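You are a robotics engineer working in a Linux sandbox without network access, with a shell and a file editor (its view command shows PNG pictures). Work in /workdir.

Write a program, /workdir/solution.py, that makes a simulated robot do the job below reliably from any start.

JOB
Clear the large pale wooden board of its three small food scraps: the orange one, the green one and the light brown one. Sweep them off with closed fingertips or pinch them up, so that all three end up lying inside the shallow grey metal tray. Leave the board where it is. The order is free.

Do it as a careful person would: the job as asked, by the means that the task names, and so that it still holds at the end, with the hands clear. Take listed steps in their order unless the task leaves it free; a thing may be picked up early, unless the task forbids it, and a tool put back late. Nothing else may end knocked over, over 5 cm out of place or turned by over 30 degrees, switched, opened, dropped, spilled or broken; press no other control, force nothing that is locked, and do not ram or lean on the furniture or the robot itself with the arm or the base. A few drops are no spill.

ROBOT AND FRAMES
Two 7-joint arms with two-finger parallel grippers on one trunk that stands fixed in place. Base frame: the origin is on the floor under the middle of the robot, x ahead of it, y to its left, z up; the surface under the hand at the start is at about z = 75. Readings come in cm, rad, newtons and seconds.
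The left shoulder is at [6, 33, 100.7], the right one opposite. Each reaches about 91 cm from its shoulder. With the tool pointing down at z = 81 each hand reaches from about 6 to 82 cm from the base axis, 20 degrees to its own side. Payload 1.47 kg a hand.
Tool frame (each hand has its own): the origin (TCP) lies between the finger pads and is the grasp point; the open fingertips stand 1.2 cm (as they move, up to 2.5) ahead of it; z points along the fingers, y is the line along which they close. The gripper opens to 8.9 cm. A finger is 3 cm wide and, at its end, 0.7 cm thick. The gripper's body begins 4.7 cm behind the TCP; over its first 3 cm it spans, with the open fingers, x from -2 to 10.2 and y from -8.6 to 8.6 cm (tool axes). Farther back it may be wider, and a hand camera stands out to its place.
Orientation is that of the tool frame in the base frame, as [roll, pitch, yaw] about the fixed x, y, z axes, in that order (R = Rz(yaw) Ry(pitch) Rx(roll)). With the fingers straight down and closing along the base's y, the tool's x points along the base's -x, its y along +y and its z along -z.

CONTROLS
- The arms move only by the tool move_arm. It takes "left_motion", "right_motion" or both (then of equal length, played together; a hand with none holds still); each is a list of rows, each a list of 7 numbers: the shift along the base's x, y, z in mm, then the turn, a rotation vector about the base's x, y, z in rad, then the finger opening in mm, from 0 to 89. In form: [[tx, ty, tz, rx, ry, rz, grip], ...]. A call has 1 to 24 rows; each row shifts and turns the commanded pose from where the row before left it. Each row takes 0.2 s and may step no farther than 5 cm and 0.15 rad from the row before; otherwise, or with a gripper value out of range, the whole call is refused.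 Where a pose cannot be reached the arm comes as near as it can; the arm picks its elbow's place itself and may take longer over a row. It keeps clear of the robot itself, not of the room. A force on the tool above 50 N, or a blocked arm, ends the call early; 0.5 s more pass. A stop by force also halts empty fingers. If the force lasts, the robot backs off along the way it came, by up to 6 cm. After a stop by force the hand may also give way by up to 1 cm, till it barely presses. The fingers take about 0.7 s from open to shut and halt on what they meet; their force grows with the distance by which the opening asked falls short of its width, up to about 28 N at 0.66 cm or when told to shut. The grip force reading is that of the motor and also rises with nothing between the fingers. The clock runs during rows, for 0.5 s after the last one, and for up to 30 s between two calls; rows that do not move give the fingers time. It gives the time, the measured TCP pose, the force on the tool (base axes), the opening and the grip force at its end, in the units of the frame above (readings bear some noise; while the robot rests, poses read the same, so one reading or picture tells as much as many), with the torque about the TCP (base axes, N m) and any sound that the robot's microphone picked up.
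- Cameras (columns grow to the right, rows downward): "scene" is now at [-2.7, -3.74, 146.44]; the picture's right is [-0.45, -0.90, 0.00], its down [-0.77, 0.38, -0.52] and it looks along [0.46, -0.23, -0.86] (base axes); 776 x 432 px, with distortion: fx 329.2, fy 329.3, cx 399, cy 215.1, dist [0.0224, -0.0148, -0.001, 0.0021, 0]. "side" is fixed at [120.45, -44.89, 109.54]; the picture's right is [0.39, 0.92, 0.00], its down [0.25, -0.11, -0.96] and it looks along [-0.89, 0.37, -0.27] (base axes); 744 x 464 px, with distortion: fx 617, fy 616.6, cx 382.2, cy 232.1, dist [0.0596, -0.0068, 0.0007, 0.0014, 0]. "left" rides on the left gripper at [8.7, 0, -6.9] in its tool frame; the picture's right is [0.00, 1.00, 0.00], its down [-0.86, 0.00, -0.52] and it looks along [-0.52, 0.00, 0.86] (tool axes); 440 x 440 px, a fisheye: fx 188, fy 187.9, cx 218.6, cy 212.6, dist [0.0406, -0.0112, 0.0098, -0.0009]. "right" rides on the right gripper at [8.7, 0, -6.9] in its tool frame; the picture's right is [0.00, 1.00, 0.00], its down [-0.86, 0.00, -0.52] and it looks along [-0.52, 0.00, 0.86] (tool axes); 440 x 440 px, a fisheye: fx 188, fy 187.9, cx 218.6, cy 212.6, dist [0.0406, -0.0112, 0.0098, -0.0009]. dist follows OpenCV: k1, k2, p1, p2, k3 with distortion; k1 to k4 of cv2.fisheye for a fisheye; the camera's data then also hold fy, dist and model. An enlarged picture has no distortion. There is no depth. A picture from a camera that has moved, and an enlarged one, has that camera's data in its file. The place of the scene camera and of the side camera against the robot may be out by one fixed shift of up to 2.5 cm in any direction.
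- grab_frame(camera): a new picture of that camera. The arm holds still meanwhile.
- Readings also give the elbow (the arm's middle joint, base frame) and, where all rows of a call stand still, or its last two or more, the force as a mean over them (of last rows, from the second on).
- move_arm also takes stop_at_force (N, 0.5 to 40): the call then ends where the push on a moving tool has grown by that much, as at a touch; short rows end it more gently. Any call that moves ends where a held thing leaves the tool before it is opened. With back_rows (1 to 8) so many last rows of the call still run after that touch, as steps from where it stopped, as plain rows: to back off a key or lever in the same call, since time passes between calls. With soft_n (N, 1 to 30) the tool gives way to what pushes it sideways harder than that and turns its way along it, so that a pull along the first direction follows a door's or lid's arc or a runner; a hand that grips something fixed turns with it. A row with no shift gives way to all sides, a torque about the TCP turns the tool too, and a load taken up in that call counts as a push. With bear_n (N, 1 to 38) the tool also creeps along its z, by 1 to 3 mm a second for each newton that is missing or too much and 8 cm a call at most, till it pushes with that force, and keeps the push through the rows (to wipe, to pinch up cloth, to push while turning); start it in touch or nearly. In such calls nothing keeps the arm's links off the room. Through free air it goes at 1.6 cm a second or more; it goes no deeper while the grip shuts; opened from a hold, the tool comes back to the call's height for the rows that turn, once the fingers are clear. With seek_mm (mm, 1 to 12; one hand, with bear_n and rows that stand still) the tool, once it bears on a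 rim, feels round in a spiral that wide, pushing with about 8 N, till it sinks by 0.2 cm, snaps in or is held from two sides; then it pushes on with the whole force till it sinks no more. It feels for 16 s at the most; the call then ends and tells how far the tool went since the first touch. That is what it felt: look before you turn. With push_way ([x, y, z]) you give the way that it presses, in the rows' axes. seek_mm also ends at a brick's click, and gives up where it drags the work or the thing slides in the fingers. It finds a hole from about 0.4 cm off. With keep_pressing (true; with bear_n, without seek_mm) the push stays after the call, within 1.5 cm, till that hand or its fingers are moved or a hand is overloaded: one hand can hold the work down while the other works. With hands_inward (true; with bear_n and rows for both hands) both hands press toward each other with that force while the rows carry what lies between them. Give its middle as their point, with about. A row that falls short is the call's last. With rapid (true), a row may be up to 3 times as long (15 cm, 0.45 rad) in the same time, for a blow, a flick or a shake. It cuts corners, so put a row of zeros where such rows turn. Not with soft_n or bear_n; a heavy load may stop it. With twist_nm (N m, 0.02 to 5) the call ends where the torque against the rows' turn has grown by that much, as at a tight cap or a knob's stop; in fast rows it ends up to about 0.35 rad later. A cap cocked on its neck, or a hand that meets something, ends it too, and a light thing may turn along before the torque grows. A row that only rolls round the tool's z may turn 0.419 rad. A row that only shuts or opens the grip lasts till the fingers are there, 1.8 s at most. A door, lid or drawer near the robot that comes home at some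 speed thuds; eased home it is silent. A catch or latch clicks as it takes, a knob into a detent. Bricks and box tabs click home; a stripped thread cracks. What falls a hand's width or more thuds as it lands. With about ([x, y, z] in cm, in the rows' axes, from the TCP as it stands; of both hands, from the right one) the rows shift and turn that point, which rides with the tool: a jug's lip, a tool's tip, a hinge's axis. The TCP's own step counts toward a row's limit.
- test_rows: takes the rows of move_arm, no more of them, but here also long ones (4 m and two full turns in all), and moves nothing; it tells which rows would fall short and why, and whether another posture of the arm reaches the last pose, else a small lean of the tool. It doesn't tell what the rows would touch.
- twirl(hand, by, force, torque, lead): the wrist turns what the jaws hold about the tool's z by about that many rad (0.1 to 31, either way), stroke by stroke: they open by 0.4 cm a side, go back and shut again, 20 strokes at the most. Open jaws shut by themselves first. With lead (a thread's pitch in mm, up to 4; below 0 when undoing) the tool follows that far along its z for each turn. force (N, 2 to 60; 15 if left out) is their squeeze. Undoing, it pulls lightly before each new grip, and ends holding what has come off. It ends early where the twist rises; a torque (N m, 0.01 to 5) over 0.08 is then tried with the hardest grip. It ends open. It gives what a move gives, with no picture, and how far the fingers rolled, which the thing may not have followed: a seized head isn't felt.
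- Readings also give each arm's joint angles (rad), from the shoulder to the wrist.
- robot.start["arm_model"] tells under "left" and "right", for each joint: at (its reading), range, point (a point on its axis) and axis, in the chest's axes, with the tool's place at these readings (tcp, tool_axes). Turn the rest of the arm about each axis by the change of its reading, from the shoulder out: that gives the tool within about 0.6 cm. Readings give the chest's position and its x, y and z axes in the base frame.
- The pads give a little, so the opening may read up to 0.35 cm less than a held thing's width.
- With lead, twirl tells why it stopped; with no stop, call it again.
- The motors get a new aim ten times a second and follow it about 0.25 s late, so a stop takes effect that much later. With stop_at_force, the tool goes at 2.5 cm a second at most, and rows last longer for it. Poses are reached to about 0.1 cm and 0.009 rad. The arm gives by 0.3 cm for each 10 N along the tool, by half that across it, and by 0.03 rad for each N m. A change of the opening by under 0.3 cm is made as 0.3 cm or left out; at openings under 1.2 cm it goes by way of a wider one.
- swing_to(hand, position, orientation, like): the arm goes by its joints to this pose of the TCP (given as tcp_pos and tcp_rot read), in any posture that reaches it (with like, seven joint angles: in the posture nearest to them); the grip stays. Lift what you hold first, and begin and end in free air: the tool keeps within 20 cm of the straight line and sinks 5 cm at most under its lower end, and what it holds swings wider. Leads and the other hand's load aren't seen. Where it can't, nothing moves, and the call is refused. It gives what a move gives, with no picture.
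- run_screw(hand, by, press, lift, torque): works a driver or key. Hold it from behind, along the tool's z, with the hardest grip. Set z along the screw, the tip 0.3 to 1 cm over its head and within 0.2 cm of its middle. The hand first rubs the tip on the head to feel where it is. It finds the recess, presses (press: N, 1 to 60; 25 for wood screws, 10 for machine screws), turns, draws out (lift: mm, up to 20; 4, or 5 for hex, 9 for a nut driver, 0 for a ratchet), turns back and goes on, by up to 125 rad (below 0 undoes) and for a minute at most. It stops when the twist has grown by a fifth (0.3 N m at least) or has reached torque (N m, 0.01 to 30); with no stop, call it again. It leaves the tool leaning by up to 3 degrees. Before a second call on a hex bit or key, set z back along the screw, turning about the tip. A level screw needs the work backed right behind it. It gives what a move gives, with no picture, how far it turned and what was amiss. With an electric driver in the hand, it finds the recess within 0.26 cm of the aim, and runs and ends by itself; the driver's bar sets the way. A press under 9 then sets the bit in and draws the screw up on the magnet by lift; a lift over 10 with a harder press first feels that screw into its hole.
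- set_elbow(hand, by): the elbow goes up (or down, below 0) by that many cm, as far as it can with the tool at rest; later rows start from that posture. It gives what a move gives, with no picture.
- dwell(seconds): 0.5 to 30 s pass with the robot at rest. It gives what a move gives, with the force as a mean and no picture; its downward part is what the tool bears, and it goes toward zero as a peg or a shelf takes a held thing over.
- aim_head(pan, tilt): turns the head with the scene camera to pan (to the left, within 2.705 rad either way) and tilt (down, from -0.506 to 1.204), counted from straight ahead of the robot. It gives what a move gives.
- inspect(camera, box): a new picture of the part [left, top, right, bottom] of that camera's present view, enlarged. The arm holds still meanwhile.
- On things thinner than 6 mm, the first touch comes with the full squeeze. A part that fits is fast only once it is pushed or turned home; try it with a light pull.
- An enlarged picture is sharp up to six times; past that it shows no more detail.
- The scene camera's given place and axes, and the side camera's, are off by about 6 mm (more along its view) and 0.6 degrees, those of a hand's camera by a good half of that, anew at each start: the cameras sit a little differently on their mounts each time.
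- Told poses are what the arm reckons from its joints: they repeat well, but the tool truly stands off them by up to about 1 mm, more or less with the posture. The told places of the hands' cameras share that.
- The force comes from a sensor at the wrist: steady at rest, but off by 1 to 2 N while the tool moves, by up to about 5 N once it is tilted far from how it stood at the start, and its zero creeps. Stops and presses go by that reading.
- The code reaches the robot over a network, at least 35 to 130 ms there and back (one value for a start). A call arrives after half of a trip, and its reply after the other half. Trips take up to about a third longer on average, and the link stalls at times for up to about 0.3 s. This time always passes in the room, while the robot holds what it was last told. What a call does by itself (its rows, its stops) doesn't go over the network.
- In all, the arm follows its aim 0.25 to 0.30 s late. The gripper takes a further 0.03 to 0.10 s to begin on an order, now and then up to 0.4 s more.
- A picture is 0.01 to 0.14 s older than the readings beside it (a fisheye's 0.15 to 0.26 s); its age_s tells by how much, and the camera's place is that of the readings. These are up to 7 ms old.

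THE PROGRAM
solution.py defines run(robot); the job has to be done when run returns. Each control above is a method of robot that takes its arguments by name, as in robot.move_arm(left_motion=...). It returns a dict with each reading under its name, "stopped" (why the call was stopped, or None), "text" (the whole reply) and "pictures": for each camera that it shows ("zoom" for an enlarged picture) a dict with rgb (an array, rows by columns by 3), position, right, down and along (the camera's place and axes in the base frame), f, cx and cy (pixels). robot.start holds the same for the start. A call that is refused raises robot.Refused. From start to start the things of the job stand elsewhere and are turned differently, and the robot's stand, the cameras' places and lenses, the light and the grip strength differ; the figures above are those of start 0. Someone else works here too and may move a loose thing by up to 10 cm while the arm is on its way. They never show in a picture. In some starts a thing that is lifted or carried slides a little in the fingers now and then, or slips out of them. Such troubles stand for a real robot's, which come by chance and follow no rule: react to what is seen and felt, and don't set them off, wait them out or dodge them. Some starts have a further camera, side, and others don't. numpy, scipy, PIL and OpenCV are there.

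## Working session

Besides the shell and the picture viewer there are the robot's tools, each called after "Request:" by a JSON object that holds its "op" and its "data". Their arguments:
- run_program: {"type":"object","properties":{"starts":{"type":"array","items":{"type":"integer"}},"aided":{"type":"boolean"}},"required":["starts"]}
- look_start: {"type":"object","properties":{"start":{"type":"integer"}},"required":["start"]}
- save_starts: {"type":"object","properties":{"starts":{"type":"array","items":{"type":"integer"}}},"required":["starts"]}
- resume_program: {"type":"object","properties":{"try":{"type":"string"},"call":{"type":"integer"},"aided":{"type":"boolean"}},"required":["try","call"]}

Start 0 reads:
time_s: 0.0
left_tcp_pos: [40.81, 21.79, 109.0]
left_tcp_rot: [-3.142, 0.0, -3.141]
left_ft_force: [0.0, 0.0, 0.0]
left_moment: [0.0, 0.0, 0.0]
left_opening: 8.89
left_gripper_force: 0.1
left_joint angles: [0.641, -0.393, -0.26, 2.061, -0.099, 1.463, -2.731]
left_elbow: [1.49, 38.0, 129.7]
right_tcp_pos: [54.92, -22.28, 98.78]
right_tcp_rot: [-3.141, 0.0, -3.14]
right_ft_force: [0.0, 0.0, 0.0]
right_moment: [0.0, 0.0, 0.0]
right_opening: 8.89
right_gripper_force: 0.0
right_joint angles: [-1.056, 0.616, 1.573, 1.836, -0.632, 1.356, -2.47]
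right_elbow: [18.91, -45.1, 124.6]
chest position: [0.01, 0.01, 100.68]
chest axes: [[1.0, 0.0004, 0.0], [-0.0004, 1.0, 0.0], [0.0, 0.0, 1.0]]
head pan, tilt: [-0.463, 1.03]
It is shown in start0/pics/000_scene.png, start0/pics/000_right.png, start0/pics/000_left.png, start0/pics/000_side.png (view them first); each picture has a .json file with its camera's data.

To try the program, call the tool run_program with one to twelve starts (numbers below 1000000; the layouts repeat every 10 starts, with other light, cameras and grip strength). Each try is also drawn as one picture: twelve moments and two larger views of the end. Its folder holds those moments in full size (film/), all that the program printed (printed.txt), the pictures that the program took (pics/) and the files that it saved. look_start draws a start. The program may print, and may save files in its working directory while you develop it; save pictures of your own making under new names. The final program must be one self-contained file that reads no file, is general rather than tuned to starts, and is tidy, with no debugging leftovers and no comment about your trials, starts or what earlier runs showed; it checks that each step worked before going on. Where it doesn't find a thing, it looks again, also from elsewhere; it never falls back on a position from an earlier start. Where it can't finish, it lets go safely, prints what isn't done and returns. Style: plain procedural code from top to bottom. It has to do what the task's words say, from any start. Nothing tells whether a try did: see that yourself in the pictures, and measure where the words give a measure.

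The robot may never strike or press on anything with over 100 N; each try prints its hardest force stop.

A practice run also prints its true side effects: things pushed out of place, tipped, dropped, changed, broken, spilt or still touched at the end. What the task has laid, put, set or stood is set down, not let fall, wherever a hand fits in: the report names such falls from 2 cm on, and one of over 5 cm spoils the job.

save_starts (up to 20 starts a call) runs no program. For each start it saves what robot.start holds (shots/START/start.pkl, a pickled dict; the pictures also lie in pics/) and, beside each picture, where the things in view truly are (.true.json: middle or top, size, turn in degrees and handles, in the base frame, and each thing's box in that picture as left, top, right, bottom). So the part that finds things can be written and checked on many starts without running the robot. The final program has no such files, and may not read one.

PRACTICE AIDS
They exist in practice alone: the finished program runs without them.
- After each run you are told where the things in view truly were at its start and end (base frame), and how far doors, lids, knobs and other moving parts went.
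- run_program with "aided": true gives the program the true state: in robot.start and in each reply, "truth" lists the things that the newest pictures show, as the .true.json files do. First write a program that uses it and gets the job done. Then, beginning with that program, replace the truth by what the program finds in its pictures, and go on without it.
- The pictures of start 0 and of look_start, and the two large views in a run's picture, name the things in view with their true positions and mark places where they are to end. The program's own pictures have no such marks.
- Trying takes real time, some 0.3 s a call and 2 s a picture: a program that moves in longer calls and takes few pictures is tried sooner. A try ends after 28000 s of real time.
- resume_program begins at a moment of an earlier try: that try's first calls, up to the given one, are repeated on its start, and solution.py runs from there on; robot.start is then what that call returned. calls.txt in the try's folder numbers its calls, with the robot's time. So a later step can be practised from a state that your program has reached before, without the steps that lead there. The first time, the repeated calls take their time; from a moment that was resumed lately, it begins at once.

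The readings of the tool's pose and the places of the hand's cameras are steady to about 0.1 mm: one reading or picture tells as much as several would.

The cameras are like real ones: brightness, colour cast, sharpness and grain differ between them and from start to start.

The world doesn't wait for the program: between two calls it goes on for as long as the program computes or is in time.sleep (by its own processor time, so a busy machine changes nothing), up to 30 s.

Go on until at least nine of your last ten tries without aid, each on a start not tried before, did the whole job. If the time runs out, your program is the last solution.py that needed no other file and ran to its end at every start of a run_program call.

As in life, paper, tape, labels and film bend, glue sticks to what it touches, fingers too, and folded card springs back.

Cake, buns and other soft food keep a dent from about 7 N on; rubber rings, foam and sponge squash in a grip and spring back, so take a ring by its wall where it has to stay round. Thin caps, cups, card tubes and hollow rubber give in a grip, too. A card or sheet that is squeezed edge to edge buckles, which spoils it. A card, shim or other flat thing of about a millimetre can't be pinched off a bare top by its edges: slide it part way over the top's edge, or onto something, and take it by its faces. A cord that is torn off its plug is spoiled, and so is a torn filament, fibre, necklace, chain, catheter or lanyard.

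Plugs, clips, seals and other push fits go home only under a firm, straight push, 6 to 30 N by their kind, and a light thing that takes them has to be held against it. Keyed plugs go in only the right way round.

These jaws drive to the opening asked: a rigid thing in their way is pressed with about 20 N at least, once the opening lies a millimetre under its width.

```bash
cd /workdir; ls -laR . | head -60; for f in start0/pics/*.json; do echo $f; cat $f; echo; done; nproc; python3 -c "import cv2,scipy,numpy;print(cv2.__version__,scipy.__version__,numpy.__version__)"
```

```text
.:
total 16
drwxr-xr-x  4 agent agent 4096 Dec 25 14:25 .
drwxr-xr-x 22 root  root  4096 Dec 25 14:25 ..
drwxr-xr-x  2 agent agent 4096 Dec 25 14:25 pics
drwxr-xr-x  3 agent agent 4096 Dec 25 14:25 start0

./pics:
total 8
drwxr-xr-x 2 agent agent 4096 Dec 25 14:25 .
drwxr-xr-x 4 agent agent 4096 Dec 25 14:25 ..

./start0:
total 12
drwxr-xr-x 3 agent agent 4096 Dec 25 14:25 .
drwxr-xr-x 4 agent agent 4096 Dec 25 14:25 ..
drwxr-xr-x 2 agent agent 4096 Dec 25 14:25 pics

./start0/pics:
total 1408
drwxr-xr-x 2 agent agent   4096 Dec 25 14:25 .
drwxr-xr-x 3 agent agent   4096 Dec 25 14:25 ..
-rw-r--r-- 1 agent agent    270 Jan  1  1970 000_left.json
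-rw-r--r-- 1 agent agent 258703 Jan  1  1970 000_left.png
-rw-r--r-- 1 agent agent    268 Jan  1  1970 000_right.json
-rw-r--r-- 1 agent agent 238204 Jan  1  1970 000_right.png
-rw-r--r-- 1 agent agent    274 Jan  1  1970 000_scene.json
-rw-r--r-- 1 agent agent 451817 Jan  1  1970 000_scene.png
-rw-r--r-- 1 agent agent    275 Jan  1  1970 000_side.json
-rw-r--r-- 1 agent agent 456689 Jan  1  1970 000_side.png
start0/pics/000_left.json
{"position": [32.14, 21.84, 115.99], "right": [0.0004, 1.0, 0.0006], "down": [0.8565, -0.0007, 0.5162], "along": [0.5162, 0.0003, -0.8565], "f": 188.0, "cx": 218.6, "cy": 212.6, "fy": 187.9, "dist": [0.0406, -0.0112, 0.0098, -0.0009], "model": "fisheye", "age_s": 0.187}
start0/pics/000_right.json
{"position": [46.38, -22.21, 105.8], "right": [-0.0005, 1.0, 0.0004], "down": [0.8561, 0.0002, 0.5169], "along": [0.5169, 0.0006, -0.8561], "f": 188.0, "cx": 218.6, "cy": 212.6, "fy": 187.9, "dist": [0.0406, -0.0112, 0.0098, -0.0009], "model": "fisheye", "age_s": 0.2}
start0/pics/000_scene.json
{"position": [-2.7, -3.74, 146.44], "right": [-0.4455, -0.8953, 0.0], "down": [-0.7672, 0.3818, -0.5154], "along": [0.4615, -0.2296, -0.8569], "f": 329.2, "cx": 399.0, "cy": 215.1, "fy": 329.3, "dist": [0.0224, -0.0148, -0.001, 0.0021, 0], "model": "radial", "age_s": 0.111}
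start0/pics/000_side.json
{"position": [120.45, -44.89, 109.54], "right": [0.3878, 0.9218, 0.0], "down": [0.2502, -0.1053, -0.9625], "along": [-0.8872, 0.3732, -0.2714], "f": 617.0, "cx": 382.2, "cy": 232.1, "fy": 616.6, "dist": [0.0596, -0.0068, 0.0007, 0.0014, 0], "model": "radial", "age_s": 0.119}
2
4.12.0 1.16.1 2.3.5
```

View /workdir/start0/pics/000_scene.png

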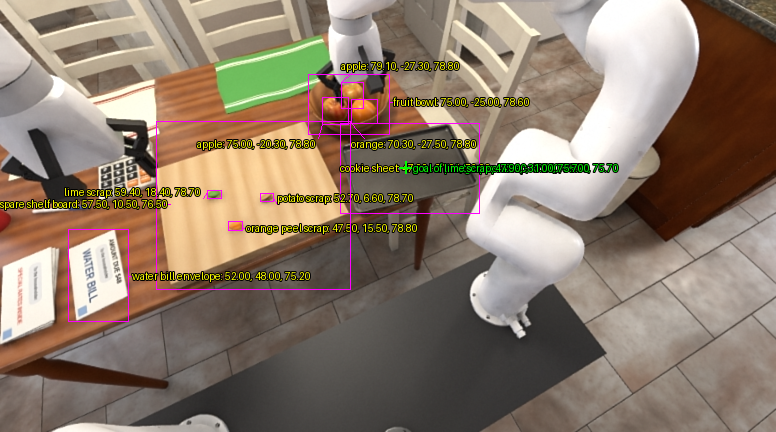

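View /workdir/start0/pics/000_right.png

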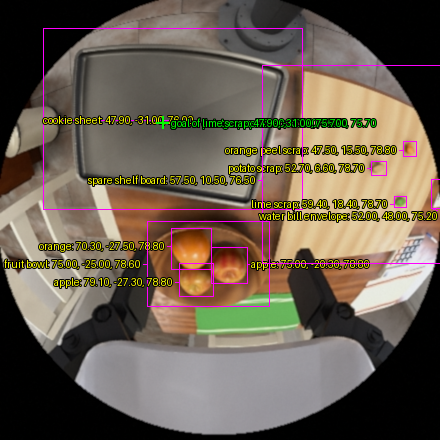

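View /workdir/start0/pics/000_left.png

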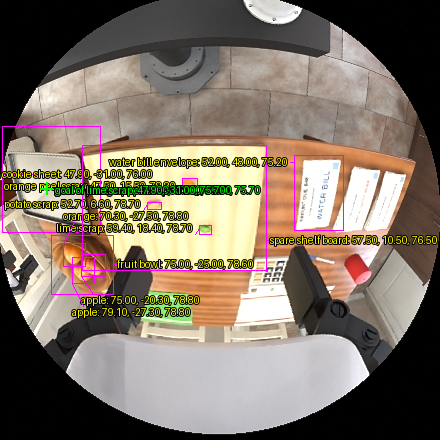

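View /workdir/start0/pics/000_side.png

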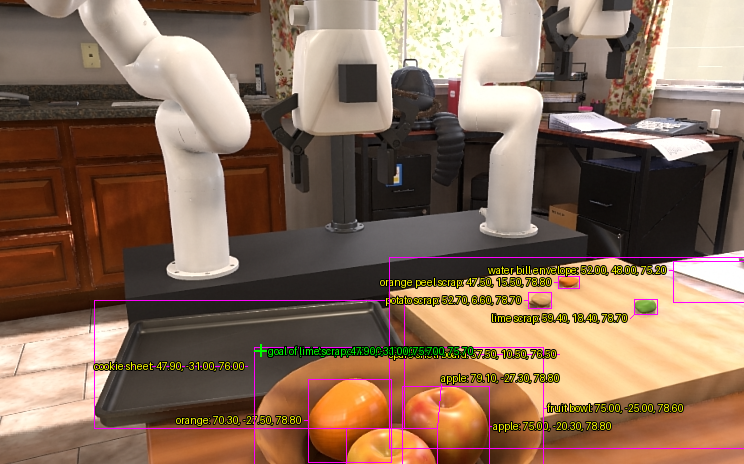

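Request:
{"op": "save_starts", "data": {"starts": [0,1,2,3,4,5,6,7,8,9,10,11,12,13,14,15,16,17,18,19]}}

```text
shots/0: start.pkl, pics/000_scene.true.json, pics/000_right.true.json, pics/000_left.true.json, pics/000_side.true.json
shots/1: start.pkl, pics/000_scene.true.json, pics/000_right.true.json, pics/000_left.true.json, pics/000_side.true.json
shots/2: start.pkl, pics/000_scene.true.json, pics/000_right.true.json, pics/000_left.true.json, pics/000_side.true.json
shots/3: start.pkl, pics/000_scene.true.json, pics/000_right.true.json, pics/000_left.true.json, pics/000_side.true.json
shots/4: start.pkl, pics/000_scene.true.json, pics/000_right.true.json, pics/000_left.true.json, pics/000_side.true.json
shots/5: start.pkl, pics/000_scene.true.json, pics/000_right.true.json, pics/000_left.true.json, pics/000_side.true.json
shots/6: start.pkl, pics/000_scene.true.json, pics/000_right.true.json, pics/000_left.true.json, pics/000_side.true.json
shots/7: start.pkl, pics/000_scene.true.json, pics/000_right.true.json, pics/000_left.true.json, pics/000_side.true.json
shots/8: start.pkl, pics/000_scene.true.json, pics/000_right.true.json, pics/000_left.true.json, pics/000_side.true.json
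shots/9: start.pkl, pics/000_scene.true.json, pics/000_right.true.json, pics/000_left.true.json, pics/000_side.true.json
shots/10: start.pkl, pics/000_scene.true.json, pics/000_right.true.json, pics/000_left.true.json, pics/000_side.true.json
shots/11: start.pkl, pics/000_scene.true.json, pics/000_right.true.json, pics/000_left.true.json, pics/000_side.true.json
shots/12: start.pkl, pics/000_scene.true.json, pics/000_right.true.json, pics/000_left.true.json, pics/000_side.true.json
shots/13: start.pkl, pics/000_scene.true.json, pics/000_right.true.json, pics/000_left.true.json, pics/000_side.true.json
shots/14: start.pkl, pics/000_scene.true.json, pics/000_right.true.json, pics/000_left.true.json, pics/000_side.true.json
shots/15: start.pkl, pics/000_scene.true.json, pics/000_right.true.json, pics/000_left.true.json, pics/000_side.true.json
shots/16: start.pkl, pics/000_scene.true.json, pics/000_right.true.json, pics/000_left.true.json, pics/000_side.true.json
shots/17: start.pkl, pics/000_scene.true.json, pics/000_right.true.json, pics/000_left.true.json, pics/000_side.true.json
shots/18: start.pkl, pics/000_scene.true.json, pics/000_right.true.json, pics/000_left.true.json, pics/000_side.true.json
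shots/19: start.pkl, pics/000_scene.true.json, pics/000_right.true.json, pics/000_left.true.json, pics/000_side.true.json
```

```bash
cd /workdir; ls -R shots/1; cat shots/1/pics/000_scene.true.json; echo; python3 -c "
import pickle
s=pickle.load(open('shots/1/start.pkl','rb'))
for k,v in s.items():
    if k=='pictures':
        for c,p in v.items(): print(c,{a:(b if a!='rgb' else b.shape) for a,b in p.items()})
    else: print(k,repr(v))
"
```

```text
shots/1:
pics
start.pkl

shots/1/pics:
000_left.json
000_left.png
000_left.true.json
000_right.json
000_right.png
000_right.true.json
000_scene.json
000_scene.png
000_scene.true.json
000_side.json
000_side.png
000_side.true.json
{"time_s": 0.0, "things": [{"name": "orange peel scrap", "centre": [47.5, 20.5, 78.8], "size": [3.4, 2.4, 1.6], "yaw": 90.0, "tilt": 5, "foot_top_z": [77.8, 79.7], "box": [218, 256, 231, 266]}, {"name": "cookie sheet", "centre": [45.4, -27.8, 76.0], "size": [23.0, 33.0, 2.0], "yaw": 178.0, "tilt": 0, "foot_top_z": [75.0, 77.0], "box": [340, 167, 481, 264]}, {"name": "potato scrap", "centre": [52.7, 11.6, 78.7], "size": [3.4, 2.4, 1.6], "yaw": 91.0, "tilt": 13, "foot_top_z": [77.5, 79.9], "box": [252, 229, 265, 236]}, {"name": "lime scrap", "centre": [59.4, 23.4, 78.7], "size": [3.4, 2.4, 1.6], "yaw": 90.0, "tilt": 8, "foot_top_z": [77.6, 79.8], "box": [201, 224, 215, 231]}, {"name": "spare shelf board", "centre": [57.5, 15.5, 76.5], "size": [36.0, 42.0, 3.0], "yaw": -180.0, "tilt": 0, "foot_top_z": [75.0, 78.0], "box": [154, 162, 339, 322]}]}
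stopped None
text 'time_s: 0.0\nleft_tcp_pos: [41.54, 20.4, 106.7]\nleft_tcp_rot: [3.141, 0.0, -3.141]\nleft_ft_force: [0.0, 0.0, 0.0]\nleft_moment: [0.0, 0.0, 0.0]\nleft_opening: 8.87\nleft_gripper_force: 0.0\nleft_joint angles: [0.66, -0.361, -0.264, 2.1, -0.094, 1.391, -2.712]\nleft_elbow: [2.39, 37.49, 129.9]\nright_tcp_pos: [37.69, -10.58, 108.18]\nright_tcp_rot: [-3.14, 0.0, -3.142]\nright_ft_force: [0.0, 0.0, 0.0]\nright_moment: [0.0, 0.0, 0.0]\nright_opening: 8.87\nright_gripper_force: 0.0\nright_joint angles: [0.857, -0.312, -0.201, 2.021, -0.063, 1.428, -2.468]\nright_elbow: [4.09, -36.81, 130.21]\nchest position: [0.01, -0.01, 100.71]\nchest axes: [[1.0, 0.0, 0.0], [0.0, 1.0, 0.0], [0.0, 0.0, 1.0]]\nhead pan, tilt: [-0.396, 0.939]'
time_s 0.0
left_tcp_pos [41.54, 20.4, 106.7]
left_tcp_rot [3.141, 0.0, -3.141]
left_ft_force [0.0, 0.0, 0.0]
left_moment [0.0, 0.0, 0.0]
left_opening 8.87
left_gripper_force 0.0
left_joint angles [0.66, -0.361, -0.264, 2.1, -0.094, 1.391, -2.712]
left_elbow [2.39, 37.49, 129.9]
right_tcp_pos [37.69, -10.58, 108.18]
right_tcp_rot [-3.14, 0.0, -3.142]
right_ft_force [0.0, 0.0, 0.0]
right_moment [0.0, 0.0, 0.0]
right_opening 8.87
right_gripper_force 0.0
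right_joint angles [0.857, -0.312, -0.201, 2.021, -0.063, 1.428, -2.468]
right_elbow [4.09, -36.81, 130.21]
chest position [0.01, -0.01, 100.71]
chest axes [[1.0, 0.0, 0.0], [0.0, 1.0, 0.0], [0.0, 0.0, 1.0]]
head pan, tilt [-0.396, 0.939]
scene {'position': array([ -1.75,  -3.53, 147.23]), 'right': array([-0.3853, -0.9228,  0.    ]), 'down': array([-0.7444,  0.3108, -0.591 ]), 'along': array([ 0.5454, -0.2277, -0.8067]), 'f': 317.6, 'cx': 399.0, 'cy': 215.1, 'fy': 317.7, 'dist': array([ 0.0224, -0.0148, -0.001 ,  0.0021,  0.    ]), 'model': 'radial', 'age_s': 0.042, 'rgb': (432, 776, 3)}
right {'position': array([ 28.95, -10.51, 115.17]), 'right': array([-0.0011,  1.    , -0.001 ]), 'down': array([0.8569, 0.0014, 0.5155]), 'along': array([ 5.155e-01, -3.000e-04, -8.569e-01]), 'f': 188.0, 'cx': 218.6, 'cy': 212.6, 'fy': 187.9, 'dist': array([ 0.0406, -0.0112,  0.0098, -0.0009]), 'model': 'fisheye', 'age_s': 0.209, 'rgb': (440, 440, 3)}
left {'position': array([ 32.83,  20.42, 113.68]), 'right': array([-6.e-04,  1.e+00,  5.e-04]), 'down': array([8.565e-01, 3.000e-04, 5.163e-01]), 'along': array([ 5.163e-01,  7.000e-04, -8.565e-01]), 'f': 188.0, 'cx': 218.6, 'cy': 212.6, 'fy': 187.9, 'dist': array([ 0.0406, -0.0112,  0.0098, -0.0009]), 'model': 'fisheye', 'age_s': 0.221, 'rgb': (440, 440, 3)}
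side {'position': array([118.57,  14.64, 112.49]), 'right': array([-0.2887,  0.9574,  0.    ]), 'down': array([ 0.2716,  0.0819, -0.9589]), 'along': array([-0.9181, -0.2769, -0.2837]), 'f': 617.0, 'cx': 382.2, 'cy': 232.1, 'fy': 616.6, 'dist': array([ 0.0596, -0.0068,  0.0007,  0.0014,  0.    ]), 'model': 'radial', 'age_s': 0.047, 'rgb': (464, 744, 3)}
arm_model {'left': {'at': [0.65991, -0.36093, -0.26407, 2.10015, -0.0939, 1.39155, -2.71277], 'range': [[-3.05433, 3.05433], [-2.02458, 2.05949], [-3.05433, 3.05433], [-0.05236, 3.15905], [-3.05433, 3.05433], [-1.65806, 3.10669], [-3.05433, 3.05433]], 'point': [[6.0, 33.0, 0.0], [6.0, 33.0, 0.0], [-2.17, 39.34, 27.41], [2.41, 37.52, 29.2], [34.61, 23.59, 30.69], [34.61, 23.59, 30.69], [41.53, 20.43, 20.99]], 'axis': [[0.0, 0.0, -1.0], [0.6131, 0.79, 0.0], [0.279, -0.2165, -0.9356], [0.3989, 0.9124, -0.0922], [-0.8949, 0.4092, 0.1783], [0.4159, 0.9094, 0.0], [-0.0001, 0.0, 1.0]], 'slides': [False, False, False, False, False, False, False], 'tcp': [41.53, 20.43, 6.01], 'tool_axes': [[-1.0, 0.0001, -0.0001], [0.0001, 1.0, 0.0], [0.0001, 0.0, -1.0]]}, 'right': {'at': [0.85696, -0.31154, -0.20089, 2.02196, -0.06231, 1.42716, -2.46772], 'range': [[-3.05433, 3.05433], [-2.02458, 2.05949], [-3.05433, 3.05433], [-0.05236, 3.15905], [-3.05433, 3.05433], [-1.65806, 3.10669], [-3.05433, 3.05433]], 'point': [[6.0, -33.0, 0.0], [6.0, -33.0, 0.0], [0.12, -39.79, 27.89], [4.12, -36.77, 29.47], [31.76, -15.29, 32.17], [31.76, -15.29, 32.17], [37.69, -10.56, 22.46]], 'axis': [[0.0, 0.0, 1.0], [-0.7558, 0.6548, 0.0], [-0.2007, -0.2317, 0.9518], [-0.6162, 0.7852, 0.0612], [0.7729, 0.6178, -0.1446], [-0.6245, 0.7811, -0.0005], [-0.0008, -0.0013, -1.0]], 'slides': [False, False, False, False, False, False, False], 'tcp': [37.68, -10.57, 7.48],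 'tool_axes': [[-1.0, -0.0006, 0.0008], [-0.0006, 1.0, -0.0013], [-0.0008, -0.0013, -1.0]]}}
```

```bash
cd /workdir; cat > summ.py <<'E'
import pickle,json,glob,numpy as np,cv2,sys
ss=[int(a) for a in sys.argv[1:]]
for i in ss:
    s=pickle.load(open(f'shots/{i}/start.pkl','rb'))
    th={}
    for f in glob.glob(f'shots/{i}/pics/*.true.json'):
        for t in json.load(open(f))['things']: th[t['name']]=t
    print('---',i,list(s['pictures']),s['left_tcp_pos'],s['right_tcp_pos'],s['left_tcp_rot'],s['right_tcp_rot'],s['head pan, tilt'],s['chest position'])
    for n in sorted(th):
        t=th[n]; print('   ',n,t['centre'],t['size'],t['yaw'],t['tilt'],t['foot_top_z'])
E
python3 summ.py $(seq 0 19)
python3 - <<'E'
import pickle,numpy as np,cv2
for k in range(2):
    ims=[pickle.load(open(f'/workdir/shots/{i}/start.pkl','rb'))['pictures']['scene']['rgb'] for i in range(k*10,k*10+10)]
    rows=[np.hstack(ims[j:j+2]) for j in range(0,10,2)]
    cv2.imwrite(f'/workdir/pics/scenes{k}.png',np.vstack(rows)[...,::-1])
E
```

```text
--- 0 ['scene', 'right', 'left', 'side'] [40.81, 21.79, 109.0] [54.92, -22.28, 98.78] [-3.142, 0.0, -3.141] [-3.141, 0.0, -3.14] [-0.463, 1.03] [0.01, 0.01, 100.68]
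    apple [79.1, -27.3, 78.8] [7.5, 7.5, 6.6] -170.0 0 [75.5, 82.1]
    cookie sheet [47.9, -31.0, 76.0] [23.0, 33.0, 2.0] -10.0 0 [75.0, 77.0]
    fruit bowl [75.0, -25.0, 78.6] [24.0, 22.8, 7.1] 90.0 0 [75.0, 82.1]
    lime scrap [59.4, 18.4, 78.7] [3.4, 2.4, 1.6] 90.0 8 [77.6, 79.8]Traceback (most recent call last):
  File "/workdir/summ.py", line 10, in <module>
    t=th[n]; print('   ',n,t['centre'],t['size'],t['yaw'],t['tilt'],t['foot_top_z'])
                                       ~^^^^^^^^
KeyError: 'size'
```

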